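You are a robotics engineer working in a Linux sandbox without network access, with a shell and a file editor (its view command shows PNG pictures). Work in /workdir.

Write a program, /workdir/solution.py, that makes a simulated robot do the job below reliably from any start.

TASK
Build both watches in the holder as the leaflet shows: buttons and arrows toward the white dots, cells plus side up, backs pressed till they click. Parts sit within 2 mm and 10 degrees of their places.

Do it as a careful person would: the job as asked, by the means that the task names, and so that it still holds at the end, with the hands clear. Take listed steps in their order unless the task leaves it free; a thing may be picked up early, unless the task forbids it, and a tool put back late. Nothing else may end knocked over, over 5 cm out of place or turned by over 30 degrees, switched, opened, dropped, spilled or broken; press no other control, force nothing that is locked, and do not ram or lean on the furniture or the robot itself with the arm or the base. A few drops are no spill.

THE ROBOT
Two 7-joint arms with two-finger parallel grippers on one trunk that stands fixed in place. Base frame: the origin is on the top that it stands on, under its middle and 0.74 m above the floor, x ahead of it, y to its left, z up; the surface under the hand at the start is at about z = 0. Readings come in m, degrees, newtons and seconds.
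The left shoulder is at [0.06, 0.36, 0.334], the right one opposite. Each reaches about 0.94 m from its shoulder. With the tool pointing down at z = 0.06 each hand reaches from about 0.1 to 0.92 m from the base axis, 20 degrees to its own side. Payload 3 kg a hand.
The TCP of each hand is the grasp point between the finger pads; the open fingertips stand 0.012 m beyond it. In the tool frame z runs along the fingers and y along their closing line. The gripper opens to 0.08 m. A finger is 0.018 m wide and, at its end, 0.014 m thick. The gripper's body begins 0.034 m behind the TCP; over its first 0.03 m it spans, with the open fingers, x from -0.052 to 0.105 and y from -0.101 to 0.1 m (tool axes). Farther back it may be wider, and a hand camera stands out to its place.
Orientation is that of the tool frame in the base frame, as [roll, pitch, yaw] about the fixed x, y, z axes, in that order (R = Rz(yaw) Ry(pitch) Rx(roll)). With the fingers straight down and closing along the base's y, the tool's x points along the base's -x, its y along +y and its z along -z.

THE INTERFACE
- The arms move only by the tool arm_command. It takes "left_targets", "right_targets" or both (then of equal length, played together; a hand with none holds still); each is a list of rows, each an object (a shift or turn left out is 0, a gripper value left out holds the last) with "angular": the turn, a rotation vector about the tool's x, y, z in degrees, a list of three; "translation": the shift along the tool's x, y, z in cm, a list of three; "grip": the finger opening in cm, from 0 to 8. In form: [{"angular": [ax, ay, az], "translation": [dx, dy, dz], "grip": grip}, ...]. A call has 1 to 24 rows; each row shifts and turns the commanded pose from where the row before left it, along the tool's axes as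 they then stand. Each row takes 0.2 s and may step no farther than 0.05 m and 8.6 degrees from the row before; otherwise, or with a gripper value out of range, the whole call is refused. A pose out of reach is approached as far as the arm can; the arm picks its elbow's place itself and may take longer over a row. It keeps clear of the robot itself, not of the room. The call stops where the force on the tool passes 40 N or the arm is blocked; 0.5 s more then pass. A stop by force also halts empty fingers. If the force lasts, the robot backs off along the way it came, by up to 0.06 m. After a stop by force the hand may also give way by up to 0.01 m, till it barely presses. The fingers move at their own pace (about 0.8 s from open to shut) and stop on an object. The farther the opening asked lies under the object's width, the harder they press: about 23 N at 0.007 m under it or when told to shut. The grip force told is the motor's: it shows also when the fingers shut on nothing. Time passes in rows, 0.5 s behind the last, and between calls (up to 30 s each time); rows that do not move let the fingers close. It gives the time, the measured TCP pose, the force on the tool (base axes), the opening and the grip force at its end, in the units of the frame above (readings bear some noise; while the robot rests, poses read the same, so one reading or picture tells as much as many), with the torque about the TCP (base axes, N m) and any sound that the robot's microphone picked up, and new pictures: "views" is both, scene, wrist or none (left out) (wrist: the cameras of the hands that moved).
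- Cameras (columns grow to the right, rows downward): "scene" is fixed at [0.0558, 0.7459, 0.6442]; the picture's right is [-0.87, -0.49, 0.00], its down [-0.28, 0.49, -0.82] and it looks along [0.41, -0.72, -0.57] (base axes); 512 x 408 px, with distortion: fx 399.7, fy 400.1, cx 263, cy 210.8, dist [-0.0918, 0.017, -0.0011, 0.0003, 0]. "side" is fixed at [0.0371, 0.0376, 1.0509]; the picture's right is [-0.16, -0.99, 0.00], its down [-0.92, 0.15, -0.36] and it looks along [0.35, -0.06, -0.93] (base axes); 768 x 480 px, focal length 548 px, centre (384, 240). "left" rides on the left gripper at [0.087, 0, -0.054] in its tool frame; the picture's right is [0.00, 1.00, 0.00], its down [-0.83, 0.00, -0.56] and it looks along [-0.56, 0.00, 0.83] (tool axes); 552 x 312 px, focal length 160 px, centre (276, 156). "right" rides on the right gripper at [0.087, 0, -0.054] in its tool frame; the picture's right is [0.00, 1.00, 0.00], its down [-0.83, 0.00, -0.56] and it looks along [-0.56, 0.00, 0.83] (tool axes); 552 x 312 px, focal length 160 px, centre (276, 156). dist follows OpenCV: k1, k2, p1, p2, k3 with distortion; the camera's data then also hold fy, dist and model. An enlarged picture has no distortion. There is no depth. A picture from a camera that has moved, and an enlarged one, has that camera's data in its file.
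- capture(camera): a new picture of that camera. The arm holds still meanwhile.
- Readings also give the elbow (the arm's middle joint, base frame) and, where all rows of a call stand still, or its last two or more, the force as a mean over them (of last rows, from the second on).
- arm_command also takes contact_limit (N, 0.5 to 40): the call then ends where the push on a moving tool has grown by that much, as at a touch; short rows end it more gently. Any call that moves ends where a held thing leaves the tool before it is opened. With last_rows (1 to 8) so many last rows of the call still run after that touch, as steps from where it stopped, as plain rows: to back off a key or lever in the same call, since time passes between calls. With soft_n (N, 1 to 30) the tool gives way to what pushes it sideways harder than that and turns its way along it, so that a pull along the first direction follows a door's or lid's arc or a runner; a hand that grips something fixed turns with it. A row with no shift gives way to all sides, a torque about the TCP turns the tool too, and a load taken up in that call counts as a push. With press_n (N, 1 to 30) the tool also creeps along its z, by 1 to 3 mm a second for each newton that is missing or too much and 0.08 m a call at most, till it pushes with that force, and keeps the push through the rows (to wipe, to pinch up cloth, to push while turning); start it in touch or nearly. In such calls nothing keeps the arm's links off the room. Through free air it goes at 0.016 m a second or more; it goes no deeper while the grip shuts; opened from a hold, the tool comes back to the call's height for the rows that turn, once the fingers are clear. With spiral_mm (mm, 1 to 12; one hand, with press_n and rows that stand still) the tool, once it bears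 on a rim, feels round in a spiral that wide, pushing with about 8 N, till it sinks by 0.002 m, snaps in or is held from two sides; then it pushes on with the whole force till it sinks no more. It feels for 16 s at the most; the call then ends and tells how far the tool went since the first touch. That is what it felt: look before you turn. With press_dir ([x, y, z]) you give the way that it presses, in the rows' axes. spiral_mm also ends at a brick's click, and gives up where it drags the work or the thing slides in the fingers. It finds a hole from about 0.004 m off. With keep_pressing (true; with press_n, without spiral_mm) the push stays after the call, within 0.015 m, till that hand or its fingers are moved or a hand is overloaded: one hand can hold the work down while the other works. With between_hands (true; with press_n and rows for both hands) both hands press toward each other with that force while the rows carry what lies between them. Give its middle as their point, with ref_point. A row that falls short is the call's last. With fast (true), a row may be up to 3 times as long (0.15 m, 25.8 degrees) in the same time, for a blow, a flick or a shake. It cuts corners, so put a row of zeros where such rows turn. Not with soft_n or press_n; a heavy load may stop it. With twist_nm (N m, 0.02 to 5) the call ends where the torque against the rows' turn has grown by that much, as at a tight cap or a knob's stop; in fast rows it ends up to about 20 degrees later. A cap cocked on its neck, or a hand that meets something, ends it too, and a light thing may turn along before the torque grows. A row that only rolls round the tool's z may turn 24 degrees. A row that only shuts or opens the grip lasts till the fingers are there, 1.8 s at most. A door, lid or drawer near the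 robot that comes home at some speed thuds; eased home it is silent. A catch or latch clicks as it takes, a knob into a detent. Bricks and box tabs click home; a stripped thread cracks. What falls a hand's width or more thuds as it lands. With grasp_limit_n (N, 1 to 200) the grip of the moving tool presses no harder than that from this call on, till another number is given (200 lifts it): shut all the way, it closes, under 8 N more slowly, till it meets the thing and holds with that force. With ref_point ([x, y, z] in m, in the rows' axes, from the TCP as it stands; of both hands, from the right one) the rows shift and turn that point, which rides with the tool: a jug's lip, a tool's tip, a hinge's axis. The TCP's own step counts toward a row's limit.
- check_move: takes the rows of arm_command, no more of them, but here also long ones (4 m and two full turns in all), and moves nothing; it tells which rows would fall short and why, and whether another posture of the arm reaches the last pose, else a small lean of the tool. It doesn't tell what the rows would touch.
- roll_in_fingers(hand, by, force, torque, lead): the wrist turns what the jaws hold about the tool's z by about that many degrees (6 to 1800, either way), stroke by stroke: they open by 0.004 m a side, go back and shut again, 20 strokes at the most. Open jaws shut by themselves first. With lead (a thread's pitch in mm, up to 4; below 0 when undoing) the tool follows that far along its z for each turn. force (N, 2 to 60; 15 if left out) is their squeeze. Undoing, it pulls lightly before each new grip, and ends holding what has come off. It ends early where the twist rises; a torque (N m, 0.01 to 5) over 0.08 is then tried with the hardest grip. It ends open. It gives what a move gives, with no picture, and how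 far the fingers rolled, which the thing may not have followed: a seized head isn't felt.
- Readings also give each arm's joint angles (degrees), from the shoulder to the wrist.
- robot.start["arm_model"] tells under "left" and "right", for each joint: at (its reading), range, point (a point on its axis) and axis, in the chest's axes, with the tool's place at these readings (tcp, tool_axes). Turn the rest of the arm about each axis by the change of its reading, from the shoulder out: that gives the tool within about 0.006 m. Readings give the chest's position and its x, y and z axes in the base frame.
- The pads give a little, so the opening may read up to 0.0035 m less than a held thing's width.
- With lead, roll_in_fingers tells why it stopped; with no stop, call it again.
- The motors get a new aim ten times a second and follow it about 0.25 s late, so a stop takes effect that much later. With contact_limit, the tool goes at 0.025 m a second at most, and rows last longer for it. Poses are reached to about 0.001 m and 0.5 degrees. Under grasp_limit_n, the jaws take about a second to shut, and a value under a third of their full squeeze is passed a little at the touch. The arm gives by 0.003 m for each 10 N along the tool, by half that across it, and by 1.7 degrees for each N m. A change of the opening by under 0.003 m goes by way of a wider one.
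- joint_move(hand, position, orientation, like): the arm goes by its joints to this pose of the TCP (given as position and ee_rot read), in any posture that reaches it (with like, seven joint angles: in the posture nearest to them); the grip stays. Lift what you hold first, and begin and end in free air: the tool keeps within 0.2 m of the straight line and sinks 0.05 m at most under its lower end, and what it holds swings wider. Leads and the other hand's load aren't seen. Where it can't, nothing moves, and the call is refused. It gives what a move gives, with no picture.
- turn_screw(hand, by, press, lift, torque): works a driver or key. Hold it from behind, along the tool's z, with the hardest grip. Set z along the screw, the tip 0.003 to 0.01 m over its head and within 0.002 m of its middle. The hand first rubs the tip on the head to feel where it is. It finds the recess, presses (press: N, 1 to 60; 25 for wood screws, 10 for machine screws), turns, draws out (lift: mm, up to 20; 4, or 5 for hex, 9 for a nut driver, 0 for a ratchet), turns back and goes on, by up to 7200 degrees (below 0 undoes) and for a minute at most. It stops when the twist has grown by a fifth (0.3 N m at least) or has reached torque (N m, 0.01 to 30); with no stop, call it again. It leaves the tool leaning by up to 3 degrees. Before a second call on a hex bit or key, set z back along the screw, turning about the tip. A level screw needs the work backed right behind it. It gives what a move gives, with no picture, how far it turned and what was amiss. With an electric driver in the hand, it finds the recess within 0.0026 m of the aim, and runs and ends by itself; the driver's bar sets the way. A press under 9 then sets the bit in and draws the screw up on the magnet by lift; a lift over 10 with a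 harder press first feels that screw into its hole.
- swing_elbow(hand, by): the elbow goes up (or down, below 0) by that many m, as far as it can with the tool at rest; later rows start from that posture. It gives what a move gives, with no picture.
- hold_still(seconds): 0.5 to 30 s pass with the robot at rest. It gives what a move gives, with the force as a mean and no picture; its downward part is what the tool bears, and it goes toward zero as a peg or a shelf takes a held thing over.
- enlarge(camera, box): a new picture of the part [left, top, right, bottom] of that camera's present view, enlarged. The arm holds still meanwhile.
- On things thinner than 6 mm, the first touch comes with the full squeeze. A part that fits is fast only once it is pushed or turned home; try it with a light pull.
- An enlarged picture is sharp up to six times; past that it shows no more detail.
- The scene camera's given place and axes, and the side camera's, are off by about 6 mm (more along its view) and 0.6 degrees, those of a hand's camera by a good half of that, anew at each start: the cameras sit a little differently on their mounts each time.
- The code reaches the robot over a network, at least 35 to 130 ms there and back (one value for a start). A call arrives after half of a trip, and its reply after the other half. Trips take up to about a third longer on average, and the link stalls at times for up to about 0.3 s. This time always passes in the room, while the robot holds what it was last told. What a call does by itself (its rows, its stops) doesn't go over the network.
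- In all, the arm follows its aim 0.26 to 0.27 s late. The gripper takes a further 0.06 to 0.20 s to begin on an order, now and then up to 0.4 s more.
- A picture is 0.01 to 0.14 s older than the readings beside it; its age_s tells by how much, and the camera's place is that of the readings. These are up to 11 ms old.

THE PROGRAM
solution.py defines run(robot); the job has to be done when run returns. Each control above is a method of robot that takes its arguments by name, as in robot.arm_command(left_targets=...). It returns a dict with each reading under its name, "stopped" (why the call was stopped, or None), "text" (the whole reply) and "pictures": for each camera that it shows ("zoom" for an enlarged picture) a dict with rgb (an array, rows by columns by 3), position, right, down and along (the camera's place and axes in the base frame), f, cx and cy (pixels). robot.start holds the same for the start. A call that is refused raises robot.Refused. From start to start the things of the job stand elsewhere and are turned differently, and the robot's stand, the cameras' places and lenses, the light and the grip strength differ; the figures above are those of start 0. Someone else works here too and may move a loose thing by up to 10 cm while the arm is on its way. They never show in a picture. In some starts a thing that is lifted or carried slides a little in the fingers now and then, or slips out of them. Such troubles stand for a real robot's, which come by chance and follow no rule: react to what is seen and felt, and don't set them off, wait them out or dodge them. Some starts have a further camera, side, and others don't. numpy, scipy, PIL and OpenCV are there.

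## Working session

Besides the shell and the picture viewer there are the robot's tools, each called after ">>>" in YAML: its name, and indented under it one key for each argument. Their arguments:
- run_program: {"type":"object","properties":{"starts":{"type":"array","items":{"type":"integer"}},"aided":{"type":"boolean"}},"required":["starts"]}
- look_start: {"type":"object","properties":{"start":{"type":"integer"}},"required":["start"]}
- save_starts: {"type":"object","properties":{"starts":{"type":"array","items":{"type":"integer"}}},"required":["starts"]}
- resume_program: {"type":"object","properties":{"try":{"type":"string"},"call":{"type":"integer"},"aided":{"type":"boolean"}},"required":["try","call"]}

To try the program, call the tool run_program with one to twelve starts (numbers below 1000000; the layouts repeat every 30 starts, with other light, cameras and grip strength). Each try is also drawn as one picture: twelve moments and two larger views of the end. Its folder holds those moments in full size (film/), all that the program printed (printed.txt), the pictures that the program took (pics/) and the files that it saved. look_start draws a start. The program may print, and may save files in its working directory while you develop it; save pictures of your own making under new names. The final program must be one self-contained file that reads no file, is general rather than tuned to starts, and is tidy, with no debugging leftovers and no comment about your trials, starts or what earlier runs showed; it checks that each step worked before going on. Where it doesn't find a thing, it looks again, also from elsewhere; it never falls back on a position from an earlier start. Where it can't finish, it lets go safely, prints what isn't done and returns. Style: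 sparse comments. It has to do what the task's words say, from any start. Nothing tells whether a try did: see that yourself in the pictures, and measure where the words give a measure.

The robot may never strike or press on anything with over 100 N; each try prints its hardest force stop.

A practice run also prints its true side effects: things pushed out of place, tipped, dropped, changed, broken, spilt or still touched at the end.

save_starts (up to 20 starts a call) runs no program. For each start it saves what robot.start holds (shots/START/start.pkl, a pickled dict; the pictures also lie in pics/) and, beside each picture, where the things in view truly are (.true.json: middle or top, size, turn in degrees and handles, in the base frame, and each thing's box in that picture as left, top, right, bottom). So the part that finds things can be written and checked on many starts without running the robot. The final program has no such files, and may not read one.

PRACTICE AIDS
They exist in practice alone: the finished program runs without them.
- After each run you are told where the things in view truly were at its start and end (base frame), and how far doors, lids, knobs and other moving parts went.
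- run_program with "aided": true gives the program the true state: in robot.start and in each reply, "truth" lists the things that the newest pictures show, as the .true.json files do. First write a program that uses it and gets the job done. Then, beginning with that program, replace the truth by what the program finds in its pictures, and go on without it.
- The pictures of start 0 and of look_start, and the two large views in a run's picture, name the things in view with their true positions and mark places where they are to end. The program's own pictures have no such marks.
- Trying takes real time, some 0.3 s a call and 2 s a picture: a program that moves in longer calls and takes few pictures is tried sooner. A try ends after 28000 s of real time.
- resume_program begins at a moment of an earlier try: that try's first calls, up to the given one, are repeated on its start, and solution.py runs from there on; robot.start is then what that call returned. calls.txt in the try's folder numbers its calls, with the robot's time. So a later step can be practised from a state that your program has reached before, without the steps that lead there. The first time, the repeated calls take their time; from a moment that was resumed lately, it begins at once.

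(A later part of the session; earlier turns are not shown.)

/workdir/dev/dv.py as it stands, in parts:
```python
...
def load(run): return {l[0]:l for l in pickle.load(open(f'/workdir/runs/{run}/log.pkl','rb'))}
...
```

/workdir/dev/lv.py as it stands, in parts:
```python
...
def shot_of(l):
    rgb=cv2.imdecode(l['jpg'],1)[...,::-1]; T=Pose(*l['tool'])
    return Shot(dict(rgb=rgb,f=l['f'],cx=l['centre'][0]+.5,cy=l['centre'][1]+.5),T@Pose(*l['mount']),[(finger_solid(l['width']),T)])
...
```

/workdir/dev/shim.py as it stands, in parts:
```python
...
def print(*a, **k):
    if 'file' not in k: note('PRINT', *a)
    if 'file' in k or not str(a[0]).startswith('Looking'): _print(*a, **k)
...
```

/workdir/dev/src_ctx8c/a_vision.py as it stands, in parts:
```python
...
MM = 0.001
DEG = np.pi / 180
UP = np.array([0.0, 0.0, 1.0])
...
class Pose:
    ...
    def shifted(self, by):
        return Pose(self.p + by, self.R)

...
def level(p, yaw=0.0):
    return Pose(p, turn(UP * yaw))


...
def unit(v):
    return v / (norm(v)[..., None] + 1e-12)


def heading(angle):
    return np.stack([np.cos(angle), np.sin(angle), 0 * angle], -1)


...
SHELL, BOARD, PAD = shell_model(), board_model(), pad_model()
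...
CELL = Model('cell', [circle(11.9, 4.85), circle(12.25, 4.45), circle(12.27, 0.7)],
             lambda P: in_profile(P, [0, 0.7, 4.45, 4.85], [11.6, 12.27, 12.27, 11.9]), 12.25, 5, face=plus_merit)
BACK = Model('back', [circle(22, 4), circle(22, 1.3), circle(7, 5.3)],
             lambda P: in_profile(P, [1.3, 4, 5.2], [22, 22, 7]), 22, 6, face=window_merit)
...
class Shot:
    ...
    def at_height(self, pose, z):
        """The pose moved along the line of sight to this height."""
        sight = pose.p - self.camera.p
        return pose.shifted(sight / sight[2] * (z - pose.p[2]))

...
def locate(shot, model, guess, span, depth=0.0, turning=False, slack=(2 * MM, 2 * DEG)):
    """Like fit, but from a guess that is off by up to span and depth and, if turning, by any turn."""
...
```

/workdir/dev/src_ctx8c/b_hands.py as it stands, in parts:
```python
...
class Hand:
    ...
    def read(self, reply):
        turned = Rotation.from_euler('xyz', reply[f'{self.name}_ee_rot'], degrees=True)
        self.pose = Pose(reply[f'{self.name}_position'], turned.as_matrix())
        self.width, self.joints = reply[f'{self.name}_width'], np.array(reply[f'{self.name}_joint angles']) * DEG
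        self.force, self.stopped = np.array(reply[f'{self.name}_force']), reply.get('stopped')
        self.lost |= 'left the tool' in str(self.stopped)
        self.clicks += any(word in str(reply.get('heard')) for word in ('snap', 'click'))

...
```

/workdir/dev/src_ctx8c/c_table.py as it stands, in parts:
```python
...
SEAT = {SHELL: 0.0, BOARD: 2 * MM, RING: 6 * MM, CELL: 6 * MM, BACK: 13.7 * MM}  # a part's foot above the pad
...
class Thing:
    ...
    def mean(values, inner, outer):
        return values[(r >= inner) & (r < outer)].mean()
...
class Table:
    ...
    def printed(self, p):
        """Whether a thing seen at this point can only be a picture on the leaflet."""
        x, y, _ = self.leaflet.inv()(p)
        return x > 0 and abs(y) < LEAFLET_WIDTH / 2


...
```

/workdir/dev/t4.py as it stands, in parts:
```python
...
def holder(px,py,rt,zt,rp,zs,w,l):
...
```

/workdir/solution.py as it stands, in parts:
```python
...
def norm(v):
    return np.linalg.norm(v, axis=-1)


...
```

>>> run_program:
  starts: [120,121,122,123,124,125,126,127,128,129,130,131]

```text
start 120: the program ran to its end; ended at 504 s after 396 calls; force stops 0; side effects: none; picture: runs/036_start120/film.png
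truly, at the start (base frame, m): twin case holder middle [0.314, 0.032, 0.013], turned 43.0 degrees; teal watch shell middle [0.386, 0.271, 0.011], turned -81.0 degrees; green display board middle [0.411, -0.147, 0.014], turned -67.0 degrees; white spacer ring middle [0.345, -0.146, 0.015], turned -92.0 degrees; coin cell middle [0.283, -0.144, 0.015], turned -92.0 degrees; orange watch shell middle [0.317, 0.356, 0.007], turned -90.0 degrees; green display board middle [0.41, -0.215, 0.014], turned -112.0 degrees; white spacer ring middle [0.343, -0.214, 0.015], turned -92.0 degrees; coin cell middle [0.281, -0.212, 0.015], turned -52.0 degrees; steel back cover middle [0.387, 0.204, 0.015], turned -89.0 degrees; steel back cover middle [0.291, 0.203, 0.015], turned -89.0 degrees; watch leaflet middle [0.622, -0.09, 0.133], turned -94.0 degrees; case tray middle [0.338, 0.24, 0.006], turned -89.0 degrees; movement tray middle [0.344, -0.18, 0.006], turned -92.0 degrees
truly, at the end (base frame, m): twin case holder middle [0.314, 0.032, 0.013], turned 43.0 degrees; teal watch shell middle [0.282, 0.003, 0.025], turned 44.0 degrees; green display board middle [0.28, 0.001, 0.022], turned 44.0 degrees; white spacer ring middle [0.28, 0.002, 0.026], turned -93.0 degrees; coin cell middle [0.28, 0.002, 0.026], turned -92.0 degrees; orange watch shell middle [0.348, 0.065, 0.025], turned 42.0 degrees; green display board middle [0.346, 0.063, 0.022], turned 41.0 degrees; white spacer ring middle [0.347, 0.064, 0.026], turned -93.0 degrees; coin cell middle [0.348, 0.064, 0.026], turned -48.0 degrees; steel back cover middle [0.347, 0.064, 0.033], turned -93.0 degrees; steel back cover middle [0.281, 0.002, 0.033], turned -89.0 degrees
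Both watches are built.

start 121: the program ran to its end; ended at 542 s after 428 calls; force stops 0; side effects: none; picture: runs/036_start121/film.png
truly, at the start (base frame, m): twin case holder middle [0.115, 0.145, 0.013], turned 133.0 degrees; teal watch shell middle [0.325, 0.096, 0.007], turned 77.0 degrees; green display board middle [0.365, -0.056, 0.014], turned -68.0 degrees; white spacer ring middle [0.3, -0.054, 0.015], turned -93.0 degrees; coin cell middle [0.238, -0.051, 0.015], turned -93.0 degrees; orange watch shell middle [0.368, 0.19, 0.007], turned 18.0 degrees; green display board middle [0.363, -0.124, 0.014], turned -113.0 degrees; white spacer ring middle [0.296, -0.122, 0.015], turned -93.0 degrees; coin cell middle [0.234, -0.118, 0.015], turned -53.0 degrees; steel back cover middle [0.338, 0.309, 0.015], turned -90.0 degrees; steel back cover middle [0.242, 0.309, 0.015], turned -90.0 degrees; watch leaflet middle [0.576, 0.052, 0.133], turned -86.0 degrees; case tray middle [0.29, 0.345, 0.006], turned -90.0 degrees
truly, at the end (base frame, m): twin case holder middle [0.115, 0.145, 0.013], turned 133.0 degrees; teal watch shell middle [0.145, 0.113, 0.025], turned 132.0 degrees; green display board middle [0.147, 0.111, 0.022], turned 131.0 degrees; white spacer ring middle [0.146, 0.112, 0.026], turned -95.0 degrees; coin cell middle [0.145, 0.112, 0.026], turned -79.0 degrees; orange watch shell middle [0.083, 0.18, 0.025], turned 134.0 degrees; green display board middle [0.084, 0.178, 0.022], turned 134.0 degrees; white spacer ring middle [0.083, 0.179, 0.026], turned -53.0 degrees; coin cell middle [0.084, 0.179, 0.026], turned 36.0 degrees; steel back cover middle [0.146, 0.112, 0.033], turned -90.0 degrees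; steel back cover middle [0.084, 0.179, 0.033], turned -90.0 degrees; case tray middle [0.29, 0.345, 0.006], turned -90.0 degrees
Both watches are built.

start 122: the program ran to its end; ended at 396 s after 312 calls; force stops 0; side effects: none; picture: runs/036_start122/film.png
truly, at the start (base frame, m): twin case holder middle [0.355, -0.088, 0.013], turned 175.0 degrees; teal watch shell middle [0.38, 0.235, 0.011], turned -164.0 degrees; green display board middle [0.356, -0.2, 0.014], turned -65.0 degrees; white spacer ring middle [0.29, -0.201, 0.015], turned -90.0 degrees; coin cell middle [0.228, -0.201, 0.015], turned -90.0 degrees; orange watch shell middle [0.419, 0.023, 0.007], turned -167.0 degrees; green display board middle [0.357, -0.268, 0.014], turned -110.0 degrees; white spacer ring middle [0.29, -0.269, 0.015], turned -90.0 degrees; coin cell middle [0.228, -0.269, 0.015], turned -50.0 degrees; steel back cover middle [0.351, 0.158, 0.015], turned -90.0 degrees; steel back cover middle [0.255, 0.159, 0.015], turned -90.0 degrees; watch leaflet middle [0.586, -0.052, 0.133], turned -94.0 degrees; case tray middle [0.304, 0.195, 0.006], turned -90.0 degrees
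truly, at the end (base frame, m): twin case holder middle [0.355, -0.088, 0.013], turned 175.0 degrees; teal watch shell middle [0.398, -0.092, 0.025], turned 178.0 degrees; green display board middle [0.4, -0.093, 0.022], turned 176.0 degrees; white spacer ring middle [0.311, -0.085, 0.026], turned -89.0 degrees; coin cell middle [0.311, -0.085, 0.026], turned -89.0 degrees; orange watch shell middle [0.309, -0.085, 0.025], turned 175.0 degrees; green display board middle [0.312, -0.085, 0.022], turned 175.0 degrees; white spacer ring middle [0.399, -0.093, 0.026], turned -87.0 degrees; coin cell middle [0.4, -0.093, 0.026], turned 100.0 degrees; steel back cover middle [0.311, -0.085, 0.033], turned -90.0 degrees; steel back cover middle [0.399, -0.092, 0.033], turned -110.0 degrees
Both watches are built.

start 123: the program ran to its end; ended at 468 s after 364 calls; force stops 0; side effects: none; picture: runs/036_start123/film.png
truly, at the start (base frame, m): twin case holder middle [0.368, 0.017, 0.013], turned -111.0 degrees; teal watch shell middle [0.278, 0.396, 0.007], turned 62.0 degrees; green display board middle [0.405, -0.15, 0.014], turned -65.0 degrees; white spacer ring middle [0.34, -0.151, 0.015], turned -90.0 degrees; coin cell middle [0.278, -0.151, 0.015], turned -90.0 degrees; orange watch shell middle [0.425, 0.369, 0.007], turned 82.0 degrees; green display board middle [0.406, -0.218, 0.014], turned -110.0 degrees; white spacer ring middle [0.34, -0.219, 0.015], turned -90.0 degrees; coin cell middle [0.278, -0.219, 0.015], turned -50.0 degrees; steel back cover middle [0.388, 0.209, 0.015], turned -90.0 degrees; steel back cover middle [0.292, 0.209, 0.015], turned -90.0 degrees; watch leaflet middle [0.624, 0.05, 0.133],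 turned -82.0 degrees; case tray middle [0.34, 0.245, 0.006], turned -90.0 degrees; movement tray middle [0.34, -0.185, 0.006], turned -90.0 degrees
truly, at the end (base frame, m): twin case holder middle [0.368, 0.017, 0.013], turned -111.0 degrees; teal watch shell middle [0.384, 0.057, 0.025], turned -111.0 degrees; green display board middle [0.353, -0.023, 0.022], turned -111.0 degrees; white spacer ring middle [0.352, -0.024, 0.026], turned -90.0 degrees; coin cell middle [0.352, -0.024, 0.026], turned -90.0 degrees; orange watch shell middle [0.352, -0.025, 0.025], turned -111.0 degrees; green display board middle [0.385, 0.059, 0.022], turned -112.0 degrees; white spacer ring middle [0.384, 0.058, 0.026], turned -92.0 degrees; coin cell middle [0.384, 0.057, 0.026], turned -48.0 degrees; steel back cover middle [0.385, 0.058, 0.033], turned -90.0 degrees; steel back cover middle [0.353, -0.024, 0.033], turned -90.0 degrees
Both watches are built.

start 124: the program ran to its end; ended at 384 s after 360 calls; force stops 0; side effects: none; picture: runs/036_start124/film.png
truly, at the start (base frame, m): twin case holder middle [0.223, 0.082, 0.013], turned 14.0 degrees; teal watch shell middle [0.394, 0.101, 0.007], turned -18.0 degrees; green display board middle [0.355, -0.05, 0.014], turned -65.0 degrees; white spacer ring middle [0.29, -0.051, 0.015], turned -90.0 degrees; coin cell middle [0.228, -0.051, 0.015], turned -90.0 degrees; orange watch shell middle [0.124, 0.19, 0.007], turned 52.0 degrees; green display board middle [0.356, -0.118, 0.014], turned -110.0 degrees; white spacer ring middle [0.29, -0.119, 0.015], turned -90.0 degrees; coin cell middle [0.228, -0.119, 0.015], turned -50.0 degrees; steel back cover middle [0.34,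 0.32, 0.015], turned -87.0 degrees; steel back cover middle [0.245, 0.315, 0.015], turned -87.0 degrees; watch leaflet middle [0.57, 0.052, 0.133], turned -93.0 degrees; case tray middle [0.291, 0.353, 0.006], turned -87.0 degrees
truly, at the end (base frame, m): twin case holder middle [0.223, 0.082, 0.013], turned 14.0 degrees; teal watch shell middle [0.181, 0.071, 0.025], turned 15.0 degrees; green display board middle [0.266, 0.093, 0.022], turned 13.0 degrees; white spacer ring middle [0.267, 0.093, 0.026], turned -90.0 degrees; coin cell middle [0.18, 0.07, 0.026], turned -89.0 degrees; orange watch shell middle [0.269, 0.094, 0.025], turned 15.0 degrees; green display board middle [0.179, 0.07, 0.022], turned 14.0 degrees; white spacer ring middle [0.18, 0.07, 0.026], turned -90.0 degrees; coin cell middle [0.268, 0.093, 0.026], turned -50.0 degrees; steel back cover middle [0.18, 0.07, 0.033], turned -91.0 degrees; steel back cover middle [0.267, 0.094, 0.033], turned -87.0 degrees; case tray middle [0.291, 0.353, 0.006], turned -87.0 degrees
Looking again: the shell is not where it was.
Both watches are built.

start 125: the program ran to its end; ended at 571 s after 469 calls; force stops 0; side effects: none; picture: runs/036_start125/film.png
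truly, at the start (base frame, m): twin case holder middle [0.271, -0.006, 0.013], turned 5.0 degrees; teal watch shell middle [0.41, 0.431, 0.007], turned -10.0 degrees; green display board middle [0.402, -0.141, 0.014], turned -65.0 degrees; white spacer ring middle [0.336, -0.143, 0.015], turned -90.0 degrees; coin cell middle [0.274, -0.144, 0.015], turned -90.0 degrees; orange watch shell middle [0.289, 0.391, 0.007], turned 115.0 degrees; green display board middle [0.403, -0.209, 0.014], turned -110.0 degrees; white spacer ring middle [0.337, -0.211, 0.015], turned -90.0 degrees; coin cell middle [0.275, -0.212, 0.015], turned -50.0 degrees; steel back cover middle [0.388, 0.209, 0.015], turned -90.0 degrees; steel back cover middle [0.292, 0.209, 0.015], turned -90.0 degrees; watch leaflet middle [0.651, 0.064, 0.133], turned -93.0 degrees; movement tray middle [0.337, -0.177, 0.006], turned -90.0 degrees; case tray middle [0.34, 0.245, 0.006], turned -90.0 degrees
truly, at the end (base frame, m): twin case holder middle [0.271, -0.006, 0.013], turned 5.0 degrees; teal watch shell middle [0.227, -0.01, 0.025], turned 4.0 degrees; green display board middle [0.313, -0.002, 0.022], turned 6.0 degrees; white spacer ring middle [0.314, -0.002, 0.026], turned -89.0 degrees; coin cell middle [0.225, -0.01, 0.026], turned -92.0 degrees; orange watch shell middle [0.316, -0.002, 0.025], turned 5.0 degrees; green display board middle [0.224, -0.01, 0.022], turned 2.0 degrees; white spacer ring middle [0.225, -0.01, 0.026], turned -91.0 degrees; coin cell middle [0.314, -0.003, 0.026], turned -48.0 degrees; steel back cover middle [0.226, -0.01, 0.033], turned -90.0 degrees; steel back cover middle [0.315, -0.002, 0.033], turned -96.0 degrees
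Looking again: the back is not in the orange watch.
Both watches are built.

start 126: the program ran to its end; ended at 431 s after 341 calls; force stops 0; side effects: none; picture: runs/036_start126/film.png
truly, at the start (base frame, m): twin case holder middle [0.369, 0.091, 0.013], turned 175.0 degrees; teal watch shell middle [0.145, 0.134, 0.007], turned 88.0 degrees; green display board middle [0.402, -0.142, 0.014], turned -62.0 degrees; white spacer ring middle [0.337, -0.147, 0.015], turned -87.0 degrees; coin cell middle [0.275, -0.151, 0.015], turned -87.0 degrees; orange watch shell middle [0.336, -0.014, 0.007], turned -57.0 degrees; green display board middle [0.407, -0.21, 0.014], turned -107.0 degrees; white spacer ring middle [0.341, -0.215, 0.015], turned -87.0 degrees; coin cell middle [0.279, -0.218, 0.015], turned -47.0 degrees; steel back cover middle [0.388, 0.209, 0.015], turned -90.0 degrees; steel back cover middle [0.292, 0.209, 0.015], turned -90.0 degrees; watch leaflet middle [0.634, -0.062, 0.133], turned -84.0 degrees; movement tray middle [0.339, -0.181, 0.006], turned -87.0 degrees; case tray middle [0.34, 0.245, 0.006], turned -90.0 degrees
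truly, at the end (base frame, m): twin case holder middle [0.369, 0.091, 0.013], turned 175.0 degrees; teal watch shell middle [0.413, 0.087, 0.025], turned 176.0 degrees; green display board middle [0.416, 0.087, 0.022], turned 175.0 degrees; white spacer ring middle [0.324, 0.094, 0.026], turned -86.0 degrees; coin cell middle [0.324, 0.094, 0.026], turned -86.0 degrees; orange watch shell middle [0.323, 0.094, 0.025], turned 176.0 degrees; green display board middle [0.326, 0.094, 0.022], turned 176.0 degrees; white spacer ring middle [0.415, 0.087, 0.026], turned -87.0 degrees; coin cell middle [0.415, 0.087, 0.026], turned -47.0 degrees; steel back cover middle [0.415, 0.087, 0.033], turned -90.0 degrees; steel back cover middle [0.324, 0.094, 0.033], turned -90.0 degrees
Both watches are built.

start 127: the program ran to its end; ended at 336 s after 273 calls; force stops 0; side effects: none; picture: runs/036_start127/film.png
truly, at the start (base frame, m): twin case holder middle [0.324, 0.147, 0.013], turned -82.0 degrees; teal watch shell middle [0.454, 0.158, 0.007], turned -37.0 degrees; green display board middle [0.405, -0.054, 0.014], turned -65.0 degrees; white spacer ring middle [0.34, -0.054, 0.015], turned -90.0 degrees; coin cell middle [0.278, -0.054, 0.015], turned -90.0 degrees; orange watch shell middle [0.309, 0.481, 0.007], turned -160.0 degrees; green display board middle [0.405, -0.122, 0.014], turned -110.0 degrees; white spacer ring middle [0.339, -0.122, 0.015], turned -90.0 degrees; coin cell middle [0.277, -0.122, 0.015], turned -50.0 degrees; steel back cover middle [0.388, 0.309, 0.015], turned -90.0 degrees; steel back cover middle [0.292, 0.309, 0.015], turned -90.0 degrees; watch leaflet middle [0.636, 0.176, 0.133], turned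 -83.0 degrees; movement tray middle [0.339, -0.088, 0.006], turned -90.0 degrees; case tray middle [0.34, 0.345, 0.006], turned -90.0 degrees
truly, at the end (base frame, m): twin case holder middle [0.324, 0.147, 0.013], turned -82.0 degrees; teal watch shell middle [0.319, 0.191, 0.025], turned -82.0 degrees; green display board middle [0.33, 0.104, 0.022], turned -83.0 degrees; white spacer ring middle [0.319, 0.192, 0.026], turned -90.0 degrees; coin cell middle [0.33, 0.103, 0.026], turned -91.0 degrees; orange watch shell middle [0.33, 0.102, 0.025], turned -82.0 degrees; green display board middle [0.319, 0.193, 0.022], turned -82.0 degrees; white spacer ring middle [0.33, 0.103, 0.026], turned -91.0 degrees; coin cell middle [0.319, 0.192, 0.026], turned -45.0 degrees; steel back cover middle [0.33, 0.103, 0.033], turned -90.0 degrees; steel back cover middle [0.319, 0.192, 0.033], turned -91.0 degrees; case tray middle [0.34, 0.345, 0.006], turned -90.0 degrees
Both watches are built.

start 128: the program ran to its end; ended at 412 s after 316 calls; force stops 0; side effects: none; picture: runs/036_start128/film.png
truly, at the start (base frame, m): twin case holder middle [0.198, -0.07, 0.013], turned -46.0 degrees; teal watch shell middle [0.36, -0.014, 0.007], turned -60.0 degrees; green display board middle [0.365, -0.249, 0.014], turned -65.0 degrees; white spacer ring middle [0.3, -0.25, 0.015], turned -90.0 degrees; coin cell middle [0.238, -0.251, 0.015], turned -90.0 degrees; orange watch shell middle [0.424, 0.304, 0.007], turned 30.0 degrees; green display board middle [0.367, -0.317, 0.014], turned -110.0 degrees; white spacer ring middle [0.3, -0.318, 0.015], turned -90.0 degrees; coin cell middle [0.238, -0.319, 0.015], turned -50.0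 degrees; steel back cover middle [0.338, 0.109, 0.015], turned -90.0 degrees; steel back cover middle [0.242, 0.109, 0.015], turned -90.0 degrees; watch leaflet middle [0.587, -0.007, 0.133], turned -87.0 degrees; movement tray middle [0.3, -0.284, 0.006], turned -90.0 degrees
truly, at the end (base frame, m): twin case holder middle [0.198, -0.07, 0.013], turned -46.0 degrees; teal watch shell middle [0.167, -0.039, 0.025], turned -47.0 degrees; green display board middle [0.228, -0.102, 0.022], turned -44.0 degrees; white spacer ring middle [0.229, -0.103, 0.026], turned -88.0 degrees; coin cell middle [0.229, -0.103, 0.026], turned -87.0 degrees; orange watch shell middle [0.23, -0.104, 0.025], turned -44.0 degrees; green display board middle [0.165, -0.037, 0.022], turned -47.0 degrees; white spacer ring middle [0.166, -0.038, 0.026], turned -111.0 degrees; coin cell middle [0.166, -0.037, 0.026], turned -50.0 degrees; steel back cover middle [0.167, -0.038, 0.033], turned -100.0 degrees; steel back cover middle [0.229, -0.103, 0.033], turned -90.0 degrees; movement tray middle [0.3, -0.284, 0.006], turned -90.0 degrees
Both watches are built.

start 129: the program ran to its end; ended at 423 s after 329 calls; force stops 0; side effects: none; picture: runs/036_start129/film.png
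truly, at the start (base frame, m): twin case holder middle [0.197, -0.018, 0.013], turned -5.0 degrees; teal watch shell middle [0.475, 0.005, 0.007], turned -178.0 degrees; green display board middle [0.406, -0.15, 0.014], turned -65.0 degrees; white spacer ring middle [0.34, -0.151, 0.015], turned -90.0 degrees; coin cell middle [0.278, -0.151, 0.015], turned -90.0 degrees; orange watch shell middle [0.375, 0.43, 0.007], turned -173.0 degrees; green display board middle [0.406, -0.218, 0.014], turned -110.0 degrees; white spacer ring middle [0.34, -0.219, 0.015], turned -90.0 degrees; coin cell middle [0.278, -0.219, 0.015], turned -50.0 degrees; steel back cover middle [0.388, 0.209, 0.015], turned -90.0 degrees; steel back cover middle [0.292, 0.209, 0.015], turned -90.0 degrees; watch leaflet middle [0.639, -0.03, 0.133], turned -94.0 degrees; case tray middle [0.34, 0.245, 0.006], turned -90.0 degrees
truly, at the end (base frame, m): twin case holder middle [0.197, -0.018, 0.013], turned -5.0 degrees; teal watch shell middle [0.153, -0.013, 0.025], turned -5.0 degrees; green display board middle [0.239, -0.022, 0.022], turned -5.0 degrees; white spacer ring middle [0.24, -0.022, 0.026], turned -90.0 degrees; coin cell middle [0.24, -0.023, 0.026], turned -87.0 degrees; orange watch shell middle [0.242, -0.022, 0.025], turned -6.0 degrees; green display board middle [0.15, -0.013, 0.022], turned -5.0 degrees; white spacer ring middle [0.151, -0.013, 0.026], turned -55.0 degrees; coin cell middle [0.15, -0.013, 0.026], turned -114.0 degrees; steel back cover middle [0.151, -0.013, 0.033], turned -95.0 degrees; steel back cover middle [0.24, -0.022, 0.033], turned -90.0 degrees
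Both watches are built.

start 130: the program ran to its end; ended at 562 s after 445 calls; force stops 0; side effects: none; picture: runs/036_start130/film.png
truly, at the start (base frame, m): twin case holder middle [0.233, 0.066, 0.013], turned 58.0 degrees; teal watch shell middle [0.418, 0.344, 0.011], turned 44.0 degrees; green display board middle [0.405, -0.1, 0.014], turned -65.0 degrees; white spacer ring middle [0.34, -0.101, 0.015], turned -90.0 degrees; coin cell middle [0.278, -0.101, 0.015], turned -90.0 degrees; orange watch shell middle [0.187, 0.336, 0.007], turned 147.0 degrees; green display board middle [0.406, -0.168, 0.014], turned -110.0 degrees; white spacer ring middle [0.34, -0.169, 0.015], turned -90.0 degrees; coin cell middle [0.278, -0.169, 0.015], turned -50.0 degrees; steel back cover middle [0.401, 0.256, 0.015], turned -87.0 degrees; steel back cover middle [0.305, 0.251, 0.015], turned -87.0 degrees; watch leaflet middle [0.633, 0.112, 0.133], turned -96.0 degrees; movement tray middle [0.34, -0.135, 0.006], turned -90.0 degrees; case tray middle [0.351, 0.29, 0.006], turned -87.0 degrees
truly, at the end (base frame, m): twin case holder middle [0.233, 0.066, 0.013], turned 58.0 degrees; teal watch shell middle [0.21, 0.03, 0.025], turned 58.0 degrees; green display board middle [0.208, 0.027, 0.022], turned 58.0 degrees; white spacer ring middle [0.209, 0.028, 0.026], turned -90.0 degrees; coin cell middle [0.208, 0.028, 0.026], turned -91.0 degrees; orange watch shell middle [0.257, 0.106, 0.025], turned 58.0 degrees; green display board middle [0.256, 0.104, 0.022], turned 58.0 degrees; white spacer ring middle [0.257, 0.105, 0.026], turned -91.0 degrees; coin cell middle [0.257, 0.105, 0.026], turned -51.0 degrees; steel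 back cover middle [0.209, 0.028, 0.033], turned -90.0 degrees; steel back cover middle [0.257, 0.105, 0.033], turned -90.0 degrees; case tray middle [0.351, 0.29, 0.006], turned -87.0 degrees
Looking again: the left hand did not get through: stopped in row 9 (left hand): the held thing left the tool; the commanded pose is now the measured one.
Both watches are built.

start 131: the program ran to its end; ended at 373 s after 310 calls; force stops 0; side effects: none; picture: runs/036_start131/film.png
truly, at the start (base frame, m): twin case holder middle [0.255, 0.022, 0.013], turned -23.0 degrees; teal watch shell middle [0.421, 0.312, 0.011], turned 90.0 degrees; green display board middle [0.415, -0.153, 0.014], turned -68.0 degrees; white spacer ring middle [0.35, -0.151, 0.015], turned -93.0 degrees; coin cell middle [0.288, -0.148, 0.015], turned -93.0 degrees; orange watch shell middle [0.288, 0.305, 0.011], turned 69.0 degrees; green display board middle [0.413, -0.221, 0.014], turned -113.0 degrees; white spacer ring middle [0.346, -0.219, 0.015], turned -93.0 degrees; coin cell middle [0.284, -0.216, 0.015], turned -53.0 degrees; steel back cover middle [0.388, 0.216, 0.015], turned -86.0 degrees; steel back cover middle [0.292, 0.21, 0.015], turned -86.0 degrees; watch leaflet middle [0.641, 0.009, 0.133], turned -89.0 degrees; movement tray middle [0.348, -0.185, 0.006], turned -93.0 degrees; case tray middle [0.337, 0.249, 0.006], turned -86.0 degrees
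truly, at the end (base frame, m): twin case holder middle [0.255, 0.022, 0.013], turned -23.0 degrees; teal watch shell middle [0.215, 0.04, 0.025], turned -24.0 degrees; green display board middle [0.295, 0.005, 0.022], turned -24.0 degrees; white spacer ring middle [0.296, 0.004, 0.026], turned -93.0 degrees; coin cell middle [0.297, 0.004, 0.026], turned -92.0 degrees; orange watch shell middle [0.297, 0.004, 0.025], turned -23.0 degrees; green display board middle [0.213, 0.041, 0.022], turned -22.0 degrees; white spacer ring middle [0.215, 0.04, 0.026], turned -88.0 degrees; coin cell middle [0.215, 0.04, 0.026], turned -54.0 degrees; steel back cover middle [0.296, 0.004, 0.033], turned -86.0 degrees; steel back cover middle [0.214, 0.04, 0.033], turned -85.0 degrees
Both watches are built.
```

```bash
cd /workdir
cmp solution.py runs/036_start120/solution.py && echo same file
ls runs/036_start125; ls runs/036_start125/pics | head -5; ls runs/036_start125/pics | wc -l; head -5 runs/036_start125/calls.txt | cut -c1-200; grep -n -i -E "snap|click|press" runs/036_start125/calls.txt | cut -c1-220 | head
python - <<'EOF'
import numpy as np
# holder(x,y,yaw); teal shell, orange shell, 2 boards (x,y,yaw); rings, cells, backs (x,y)
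D={
120:((314,32,43),(282,3,44),(348,65,42),[(280,1,44),(346,63,41)],[(280,2),(347,64),(280,2),(348,64),(347,64),(281,2)]),
121:((115,145,133),(145,113,132),(83,180,134),[(147,111,131),(84,178,134)],[(146,112),(83,179),(145,112),(84,179),(146,112),(84,179)]),
122:((355,-88,175),(398,-92,178),(309,-85,175),[(400,-93,176),(312,-85,175)],[(311,-85),(399,-93),(311,-85),(400,-93),(311,-85),(399,-92)]),
123:((368,17,-111),(384,57,-111),(352,-25,-111),[(353,-23,-111),(385,59,-112)],[(352,-24),(384,58),(352,-24),(384,57),(385,58),(353,-24)]),
124:((223,82,14),(181,71,15),(269,94,15),[(266,93,13),(179,70,14)],[(267,93),(180,70),(180,70),(268,93),(180,70),(267,94)]),
125:((271,-6,5),(227,-10,4),(316,-2,5),[(313,-2,6),(224,-10,2)],[(314,-2),(225,-10),(225,-10),(314,-3),(226,-10),(315,-2)]),
126:((369,91,175),(413,87,176),(323,94,176),[(416,87,175),(326,94,176)],[(324,94),(415,87),(324,94),(415,87),(415,87),(324,94)]),
127:((324,147,-82),(319,191,-82),(330,102,-82),[(330,104,-83),(319,193,-82)],[(319,192),(330,103),(330,103),(319,192),(330,103),(319,192)]),
128:((198,-70,-46),(167,-39,-47),(230,-104,-44),[(228,-102,-44),(165,-37,-47)],[(229,-103),(166,-38),(229,-103),(166,-37),(167,-38),(229,-103)]),
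129:((197,-18,-5),(153,-13,-5),(242,-22,-6),[(239,-22,-5),(150,-13,-5)],[(240,-22),(151,-13),(240,-23),(150,-13),(151,-13),(240,-22)]),
130:((233,66,58),(210,30,58),(257,106,58),[(208,27,58),(256,104,58)],[(209,28),(257,105),(208,28),(257,105),(209,28),(257,105)]),
131:((255,22,-23),(215,40,-24),(297,4,-23),[(295,5,-24),(213,41,-22)],[(296,4),(215,40),(297,4),(215,40),(296,4),(214,40)])}
for s,(h,t,o,bs,rs) in D.items():
    u=lambda a:np.array([np.cos(np.radians(a)),np.sin(np.radians(a))])
    P={k:np.array(h[:2])+k*45*u(h[2]) for k in(1,-1)}
    sh=[np.linalg.norm(np.array(x[:2])-1.3*u(x[2])-P[k]) for x,k in((t,-1),(o,1))]
    near=lambda p:min(np.linalg.norm(p-q) for q in P.values())
    b=[near(np.array(x[:2])+1.15*u(x[2])) for x in bs]; r=[near(np.array(x)) for x in rs]
    yaw=max(abs((x[2]-h[2]+180)%360-180) for x in [t,o,*bs])
    print(s,'shell',np.round(sh,1),'board',np.round(b,1),'ring/cell/back',np.round(r,1),'yaw',yaw)
EOF
```

```text
same file
calls.txt
film
film.png
pics
printed.txt
solution.py
000_left.json
000_left.png
000_right.json
000_right.png
000_scene.json
288
1 4.0 s arm_command
2 5.2 s arm_command
3 5.2 s enlarge
4 8.4 s arm_command
5 9.6 s arm_command
120 shell [0.8 1.4] board [0.6 1.1] ring/cell/back [1.3 1.3 1.3 1.7 1.3 0.7] yaw 2
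121 shell [0.2 1.2] board [0.6 1.4] ring/cell/back [0.3 1.7 0.7 1.1 0.3 1.1] yaw 2
122 shell [0.5 1. ] board [1.4 1.1] ring/cell/back [1.2 1.4 1.2 1.1 1.2 0.8] yaw 3
123 shell [0.9 1.4] board [1.2 1.2] ring/cell/back [1.  1.  1.  2.  1.3 1.5] yaw 1
124 shell [0.6 1.3] board [0.6 1.1] ring/cell/back [0.4 1.3 1.3 1.3 1.3 1.2] yaw 1
125 shell [0.5 1.1] board [1.7 1. ] ring/cell/back [1.8 1.2 1.2 2.  0.2 0.8] yaw 3
126 shell [0.5 1. ] board [1.  1.1] ring/cell/back [0.9 1.2 0.9 1.2 1.2 0.9] yaw 1
127 shell [1.3 1. ] board [0.4 1.5] ring/cell/back [1.3 0.6 0.6 1.3 0.6 1.3] yaw 1
128 shell [0.8 0.8] board [0.6 1. ] ring/cell/back [0.7 0.8 0.7 1.  0.5 0.7] yaw 2
129 shell [1.3 1.1] board [1.7 1.4] ring/cell/back [1.8 1.6 2.1 2.4 1.6 1.8] yaw 1
130 shell [1.1 0.9] board [0.6 0.8] ring/cell/back [0.2 0.9 1.2 0.9 0.2 0.9] yaw 0
131 shell [1.  0.6] board [0.4 1.1] ring/cell/back [0.6 1.5 0.7 1.5 0.6 0.6] yaw 1
```

```bash
cd /workdir; cat > dev/endstat.py <<'EOF'
import pickle,glob,numpy as np,sys,collections
np.set_printoptions(precision=2,suppress=True)
R=collections.defaultdict(list)
for d in sorted(sum((glob.glob(f'runs/{r}_*') for r in sys.argv[1:]),[])):
    try: L=pickle.load(open(d+'/log.pkl','rb'))
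    except Exception: continue
    if 'Both watches' not in open(d+'/printed.txt').read(): continue
    T=L[-1]['truth']
    if not T: continue
    h=[t for t in T if 'holder' in t['name']]
    if not h: continue
    h=h[0]; a=np.radians(h['yaw']); M=np.array([[np.cos(a),np.sin(a)],[-np.sin(a),np.cos(a)]])
    W={1:{},-1:{}}
    for t in T:
        p=M@(np.array(t['centre'][:2])-h['centre'][:2])*1000
        k=1 if p[0]>0 else -1; p=p-[45*k,0]
        if np.linalg.norm(p)>5: continue
        for n,dx in(('shell',1.3),('board',-1.15),('ring',0),('cell',0),('back',0)):
            if n in t['name']: W[k][n]=p-[dx,0]
    for k,w in W.items():
        for n,p in w.items(): R[n].append(p); R[n+'%+d'%k].append(p)
        for n in('ring','cell','board','shell'):
            if n in w and 'back' in w: R[n+'-back'].append(w[n]-w['back'])
        if 'ring' in w and 'cell' in w: R['cell-ring'].append(w['cell']-w['ring'])
for n in sorted(R):
    v=np.array(R[n]); r=np.linalg.norm(v,axis=1)
    print(f'{n:11}',len(v),'mean',v.mean(0),'sd',v.std(0),'max',r.max().round(1),'n>2',(r>2).sum())
EOF
python dev/endstat.py 019 020 021 028 029 034 035
```

```text
back        116 mean [0.06 0.03] sd [0.7  0.65] max 2.0 n>2 1
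back+1      58 mean [0.14 0.08] sd [0.66 0.55] max 1.7 n>2 0
back-1      58 mean [-0.02 -0.02] sd [0.72 0.73] max 2.0 n>2 1
board       116 mean [ 0.03 -0.02] sd [0.75 0.72] max 2.2 n>2 3
board+1     58 mean [0.09 0.01] sd [0.68 0.66] max 2.1 n>2 1
board-1     58 mean [-0.04 -0.04] sd [0.8  0.77] max 2.2 n>2 2
board-back  116 mean [-0.03 -0.05] sd [0.41 0.47] max 1.3 n>2 0
cell        116 mean [0.08 0.06] sd [0.88 0.89] max 2.7 n>2 11
cell+1      58 mean [0.18 0.06] sd [0.89 0.78] max 2.6 n>2 5
cell-1      58 mean [-0.03  0.06] sd [0.84 0.98] max 2.7 n>2 6
cell-back   116 mean [0.02 0.03] sd [0.58 0.62] max 1.4 n>2 0
cell-ring   116 mean [0.01 0.01] sd [0.5 0.5] max 1.4 n>2 0
ring        116 mean [0.07 0.05] sd [0.76 0.72] max 2.3 n>2 3
ring+1      58 mean [0.16 0.11] sd [0.67 0.68] max 2.3 n>2 1
ring-1      58 mean [-0.03 -0.  ] sd [0.82 0.74] max 2.1 n>2 2
ring-back   116 mean [0.01 0.02] sd [0.46 0.45] max 1.4 n>2 0
shell       116 mean [0.14 0.05] sd [0.62 0.59] max 1.8 n>2 0
shell+1     58 mean [0.16 0.08] sd [0.58 0.55] max 1.8 n>2 0
shell-1     58 mean [0.12 0.02] sd [0.65 0.63] max 1.7 n>2 0
shell-back  116 mean [0.08 0.02] sd [0.44 0.4 ] max 1.2 n>2 0
```

```bash
cd /workdir; cat dev/base.py | head -40; sed -n 1,25p dev/lv.py
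```

```text
import numpy as np, cv2, pickle
from scipy.spatial.transform import Rotation as Rot

def down(yaw, lean=0.0):
    return (Rot.from_euler('z', yaw, degrees=True) * Rot.from_euler('y', lean, degrees=True)).as_matrix() @ np.diag([-1., 1, -1])

class Arm:
    def __init__(s, robot, name):
        s.robot, s.name = robot, name
        s.read(robot.start)
        s.p, s.R = s.mp.copy(), s.mR.copy()
    def read(s, r):
        s.r = r
        s.mp = np.array(r[s.name + '_position'])
        s.mR = Rot.from_euler('xyz', r[s.name + '_ee_rot'], degrees=True).as_matrix()
    def rows(s, p, R, grip=None, step=0.045, turn=8.0):
        rv = Rot.from_matrix(s.R.T @ R).as_rotvec()
        n = max(1, int(np.ceil(max(np.linalg.norm(p - s.p) / step, np.degrees(np.linalg.norm(rv)) / turn))))
        out = []
        for i in range(n):
            Ri = s.R @ Rot.from_rotvec(rv * i / n).as_matrix()
            row = dict(translation=(Ri.T @ (p - s.p) / n * 100).tolist(), angular=np.degrees(rv / n).tolist())
            if grip is not None: row['grip'] = grip * 100
            out.append(row)
        return out
    def go(s, p, R=None, grip=None, step=0.045, **kw):
        p = np.array(p, float); R = s.R if R is None else R
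        rows = s.rows(p, R, grip, step)
        for i in range(0, len(rows), 24):
            r = s.robot.arm_command(**{s.name + '_targets': rows[i:i + 24]}, **kw)
            s.read(r)
            if r['stopped']: break
        s.p, s.R = p, R
        if r['stopped']: s.p, s.R = s.mp.copy(), s.mR.copy()
        print(s.name, 'go', np.round(p, 4), 'err mm', np.round((s.mp - p) * 1000, 2), 'deg', np.round(np.degrees(Rot.from_matrix(s.mR @ R.T).as_rotvec()), 2), r['stopped'], r[s.name+'_force'], r[s.name+'_joint angles'])
        return r

def project(c, P):
    d = np.asarray(P, float) - c['position']
    z = d @ c['along']
"""python dev/lv.py RUN cols scale idx...  : overlays of logged pictures"""
exec(''.join(open(f).read() for f in sorted(__import__('glob').glob('/workdir/dev/src/*.py'))))
import sys,pickle,glob
np.set_printoptions(precision=2, suppress=True, linewidth=170)
for _m in (SHELL,BOARD,CELL,BACK): globals()[_m.name.upper()+'_U']=_m.sides[1]
def show(p): return f'{p.p*1000} yaw {p.yaw/DEG:.2f} tilt {p.R[:2,2]/DEG}'
def loadlog(run): return pickle.load(open((glob.glob(f"/workdir/runs/{run}/log.pkl") or glob.glob(f"/workdir/runs/{run}*/log.pkl"))[0],"rb"))
def shot_of(l):
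    rgb=cv2.imdecode(l['jpg'],1)[...,::-1]; T=Pose(*l['tool'])
    return Shot(dict(rgb=rgb,f=l['f'],cx=l['centre'][0]+.5,cy=l['centre'][1]+.5),T@Pose(*l['mount']),[(finger_solid(l['width']),T)])
def overlay(shot,items,k=2,text=''):
    im=cv2.resize(shot.rgb,None,fx=k,fy=k,interpolation=cv2.INTER_CUBIC if k>=1 else cv2.INTER_AREA).clip(0,255).astype(np.uint8)
    for model,pose in items:
        P,n=shot.edges(model,pose)
        for q in shot.project(pose(P)): cv2.circle(im,tuple(np.rint(((q+.5)*k-.5)*16).astype(int)),12,(255,0,255),-1,cv2.LINE_AA,4)
    cv2.putText(im,text,(4,16),0,.5,(255,255,0),1,cv2.LINE_AA)
    return im
def save(ims,n,fn='/workdir/view/a.png'):
    ims=[np.uint8(np.clip(i,0,255)) for i in ims]
    while len(ims)%n: ims.append(np.zeros_like(ims[0]))
    cv2.imwrite(fn,np.vstack([np.hstack(ims[i:i+n]) for i in range(0,len(ims),n)])[...,::-1])
if __name__=='__main__' and len(sys.argv)>3:
    L=loadlog(sys.argv[1]); idx=[]
    for a in sys.argv[4:]: idx+=list(range(int(a.split('-')[0]),int(a.split('-')[-1])+1))
    ims=[]
```

```bash
cd /workdir; cat > dev/endvis.py <<'EOF'
import sys
runs=sys.argv[1:]; sys.argv=sys.argv[:1]
exec(open('/workdir/dev/lv.py').read().split("if __name__")[0])
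from multiprocessing import Pool
def one(d):
    L=pickle.load(open(d+'/log.pkl','rb')); out=[]
    for i,l in enumerate(L):
        if l['by'][0]!='inspect' or not l['fits']: continue
        name,_,(p,R),share=l['fits'][0]
        if share<0.8: continue
        if name=='CELL' and 'confirm' in l['by']: m=CELL
        elif name=='BACK' and l['by'][1]=='press' and L[i-1]['by'][:2]==['inspect','press'] and l['t']-L[i-1]['t']<25: m=BACK
        else: continue
        g=Pose(*l['fits'][0][1]).shifted(-UP*SEAT[m])
        h=[t for t in l['truth'] if 'holder' in t['name']]
        if not h: continue
        shot=shot_of(l); f=list(shot.screens)
        shot.screens=f+[(SHELL.solid,g)]+[(BACK.solid,g.shifted(UP*0.0127))]*(m is BACK)
        pad,s=locate(shot,PAD,level(g.p,h[0]['yaw']*DEG),1.5*MM,MM,slack=(MM,0.3*DEG))
        if s<0.6: continue
        part=shot.at_height(Pose(p,R),pad.p[2]+(0.006 if m is CELL else 0.0127))
        e=(part.p-pad.p)[:2]*1000; T=Pose(*l['tool']); ax=unit(T.R[:2,0]); 
        tr=[t for t in l['truth'] if ('cell' if m is CELL else 'back') in t['name'] and norm(np.array(t['centre'])-part.p)<0.008]
        hp=np.array(h[0]['centre']); c=[hp+k*0.045*heading(h[0]['yaw']*DEG) for k in(1,-1)]
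        c=min(c,key=lambda q:norm(q-part.p))
        te=(np.array(tr[0]['centre'])-c)[:2]*1000 if tr else np.full(2,np.nan)
        M=np.array([ax,[-ax[1],ax[0]]])
        out.append((m.name,d[-12:],*(M@e),*(M@te)))
    return out
ds=sorted(sum((glob.glob(f'/workdir/runs/{r}_*') for r in runs),[]))
with Pool(6) as P: res=sum(P.map(one,ds),[])
for n in('cell','back'):
    v=np.array([r[2:] for r in res if r[0]==n]); names=[r[1] for r in res if r[0]==n]
    ok=~np.isnan(v[:,2]); v=v[ok]; names=np.array(names)[ok]
    bias=(v[:,:2]-v[:,2:]).mean(0); e=v[:,:2]-bias; r=norm(e)
    print(n,len(v),'vision mean',v[:,:2].mean(0),'truth mean',v[:,2:].mean(0),'sd vis',e.std(0),'sd truth',v[:,2:].std(0),'sd diff',(e-v[:,2:]).std(0))
    print('  radial percentiles 10/50/90/100',np.percentile(r,[10,50,90,100]))
    for k in np.argsort(-r)[:5]: print('  ',names[k],e[k],v[k,2:])
EOF
python dev/endvis.py 020 021 029 034 035
```

```text
cell 98 vision mean [-0.01 -0.1 ] truth mean [-0.28 -0.03] sd vis [0.45 0.47] sd truth [0.57 0.68] sd diff [0.48 0.47]
  radial percentiles 10/50/90/100 [0.26 0.55 1.05 1.69]
   s/020_start2 [-1.64 -0.42] [-1.13 -0.33]
   /020_start16 [-0.27  1.56] [0.1  2.81]
   034_start101 [-1.27 -0.57] [-2.02 -0.96]
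   034_start103 [-0.63  1.23] [-0.4   0.47]
   035_start115 [-1.31 -0.18] [-1.41 -0.69]
back 93 vision mean [ 0.51 -0.11] truth mean [-0.13 -0.09] sd vis [0.52 0.54] sd truth [0.65 0.66] sd diff [0.4  0.47]
  radial percentiles 10/50/90/100 [0.33 0.74 1.04 1.61]
   s/020_start1 [-1.61 -0.16] [-1.68 -0.3 ]
   s/020_start0 [-1.45 -0.12] [-1.13  0.15]
   035_start118 [ 0.28 -1.26] [ 0.69 -1.  ]
   s/020_start2 [-1.21  0.33] [-1.07  0.47]
   034_start101 [ 0.1  -1.11] [ 0.05 -0.71]
```

```bash
cd /workdir; cat > dev/endvis2.py <<'EOF'
import sys
runs=sys.argv[1:]; sys.argv=sys.argv[:1]
exec(open('/workdir/dev/lv.py').read().split("if __name__")[0])
from multiprocessing import Pool
def one(d):
    L=pickle.load(open(d+'/log.pkl','rb')); W={}
    for i,l in enumerate(L):
        if l['by'][0]!='inspect' or not l['fits']: continue
        name,_,(p,R),share=l['fits'][0]
        if share<0.8 or '_U' in name: continue
        m=globals()[name]; stage=name
        if m is BACK and l['by'][1]=='press':
            stage='AFTER' if L[i-1]['by'][:2]==['inspect','press'] and l['t']-L[i-1]['t']<25 else 'BEFORE'
        g=Pose(*l['fits'][0][1]).shifted(-UP*SEAT[m])
        h=[t for t in l['truth'] if 'holder' in t['name']]
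        if not h: continue
        shot=shot_of(l); f=list(shot.screens); z={'AFTER':0.0127}.get(stage,SEAT[m])
        shot.screens=f+[(SHELL.solid,g)]+[(BACK.solid,g.shifted(UP*z))]*(m is BACK)
        pad,s=locate(shot,PAD,level(g.p,h[0]['yaw']*DEG),1.5*MM,MM,slack=(MM,0.3*DEG))
        if s<0.6: continue
        part=Pose(p,R)
        if m not in(SHELL,BACK):
            shot.screens=f+[(m.solid,part)]
            part,s=locate(shot,SHELL,g,1.5*MM,MM,slack=(MM,0.5*DEG))
            if s<0.6: continue
        e=(part.p-pad.p)[:2]*1000; T=Pose(*l['tool'])
        k=int(np.sign((pad.p-h[0]['centre'])@pad.R[:,0]))
        W.setdefault(k,{})[stage]=dict(e=e,hx=pad.R[:2,0],tx=unit(T.R[:2,0]),lean=np.degrees(np.arcsin(T.R[2,0])),hand=l['hand'],p=pad.p[:2],d=d[-12:],k=k)
    return list(W.values())
ds=sorted(sum((glob.glob(f'/workdir/runs/{r}_*') for r in runs),[]))
with Pool(6) as P: res=sum(P.map(one,ds),[])
pickle.dump(res,open('/workdir/view/endvis2.pkl','wb'))
fr=lambda a,e:np.array([a@e,a[0]*e[1]-a[1]*e[0]])
for st in('SHELL','BOARD','RING','CELL','BACK','BEFORE','AFTER'):
    v=np.array([fr(w[st]['tx'],w[st]['e']) for w in res if st in w]); r=norm(v)
    print(f'{st:7}',len(v),'mean(tool)',v.mean(0),'sd',v.std(0),'radial 50/90/100',np.percentile(r,[50,90,100]))
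ws=[w for w in res if 'BEFORE' in w and 'AFTER' in w]
for nm,f in(('tool',lambda w:w['AFTER']['tx']),('base',lambda w:np.array([1,0])),('shoulder',lambda w:unit(w['AFTER']['p']-[0.06,0.36*(1 if w['AFTER']['hand']=='left' else -1)]))):
    v=np.array([fr(f(w),w['AFTER']['e']-w['BEFORE']['e']) for w in ws]); print('press shift',nm,v.mean(0),v.std(0),np.percentile(norm(v),[10,50,90,100]))
for w in sorted(ws,key=lambda w:-norm(w['AFTER']['e']))[:8]:
    a=w['AFTER']; print(a['d'],a['hand'],'lean',round(a['lean']),'holder frame',*[f"{st[:2]}{fr(w[st]['hx'],w[st]['e']).round(1)}" for st in('SHELL','CELL','BEFORE','AFTER') if st in w])
EOF
python dev/endvis2.py 020 021 029 034 035
```

```text
SHELL   94 mean(tool) [ 0.01 -0.02] sd [0.38 0.3 ] radial 50/90/100 [0.42 0.74 1.  ]
BOARD   93 mean(tool) [ 0.26 -0.  ] sd [0.4  0.41] radial 50/90/100 [0.52 0.92 1.17]
RING    94 mean(tool) [ 0.21 -0.09] sd [0.41 0.37] radial 50/90/100 [0.52 0.89 1.2 ]
CELL    94 mean(tool) [ 0.2 -0.1] sd [0.43 0.38] radial 50/90/100 [0.51 0.98 1.26]
BACK    93 mean(tool) [ 0.52 -0.06] sd [0.61 0.48] radial 50/90/100 [0.87 1.29 1.85]
BEFORE  93 mean(tool) [ 0.54 -0.06] sd [0.61 0.48] radial 50/90/100 [0.89 1.35 1.82]
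AFTER   93 mean(tool) [ 0.17 -0.11] sd [0.5  0.54] radial 50/90/100 [0.7  1.05 1.4 ]
press shift tool [-0.37 -0.05] [0.38 0.47] [0.3  0.56 1.04 1.8 ]
press shift base [0.18 0.09] [0.47 0.49] [0.3  0.56 1.04 1.8 ]
press shift shoulder [ 0.37 -0.02] [0.38 0.47] [0.3  0.56 1.04 1.8 ]
035_start118 right lean 0 holder frame SH[0.3 0. ] CE[0.2 0.5] BE[ 0.4 -0.3] AF[-1.4 -0.4]
s/020_start2 right lean 0 holder frame SH[-0.9 -0.2] CE[-1.  -0.3] BE[-1.3 -0.4] AF[-1.2 -0.2]
/029_start61 right lean 0 holder frame SH[0.  0.6] CE[0.3 0.8] BE[0.6 0.9] AF[1.1 0.4]
034_start101 right lean 0 holder frame SH[-0.3 -0. ] CE[-0.4 -0.1] BE[-0.8  0. ] AF[-1.1  0. ]
/021_start25 right lean 0 holder frame SH[-0.7  0.1] CE[-0.8  0.2] BE[-1.5 -0.6] AF[-1.1 -0.2]
/029_start64 right lean 0 holder frame SH[0.  0.2] CE[-0.1  0.3] BE[-1.8 -0.4] AF[-1.1  0. ]
/020_start12 left lean 0 holder frame SH[0.5 0.6] CE[0.3 1.2] BE[0.6 1.6] AF[0.1 1.1]
/020_start15 right lean 0 holder frame SH[0.3 0. ] CE[ 0.4 -0. ] BE[0.3 0.8] AF[0.3 1.1]
```

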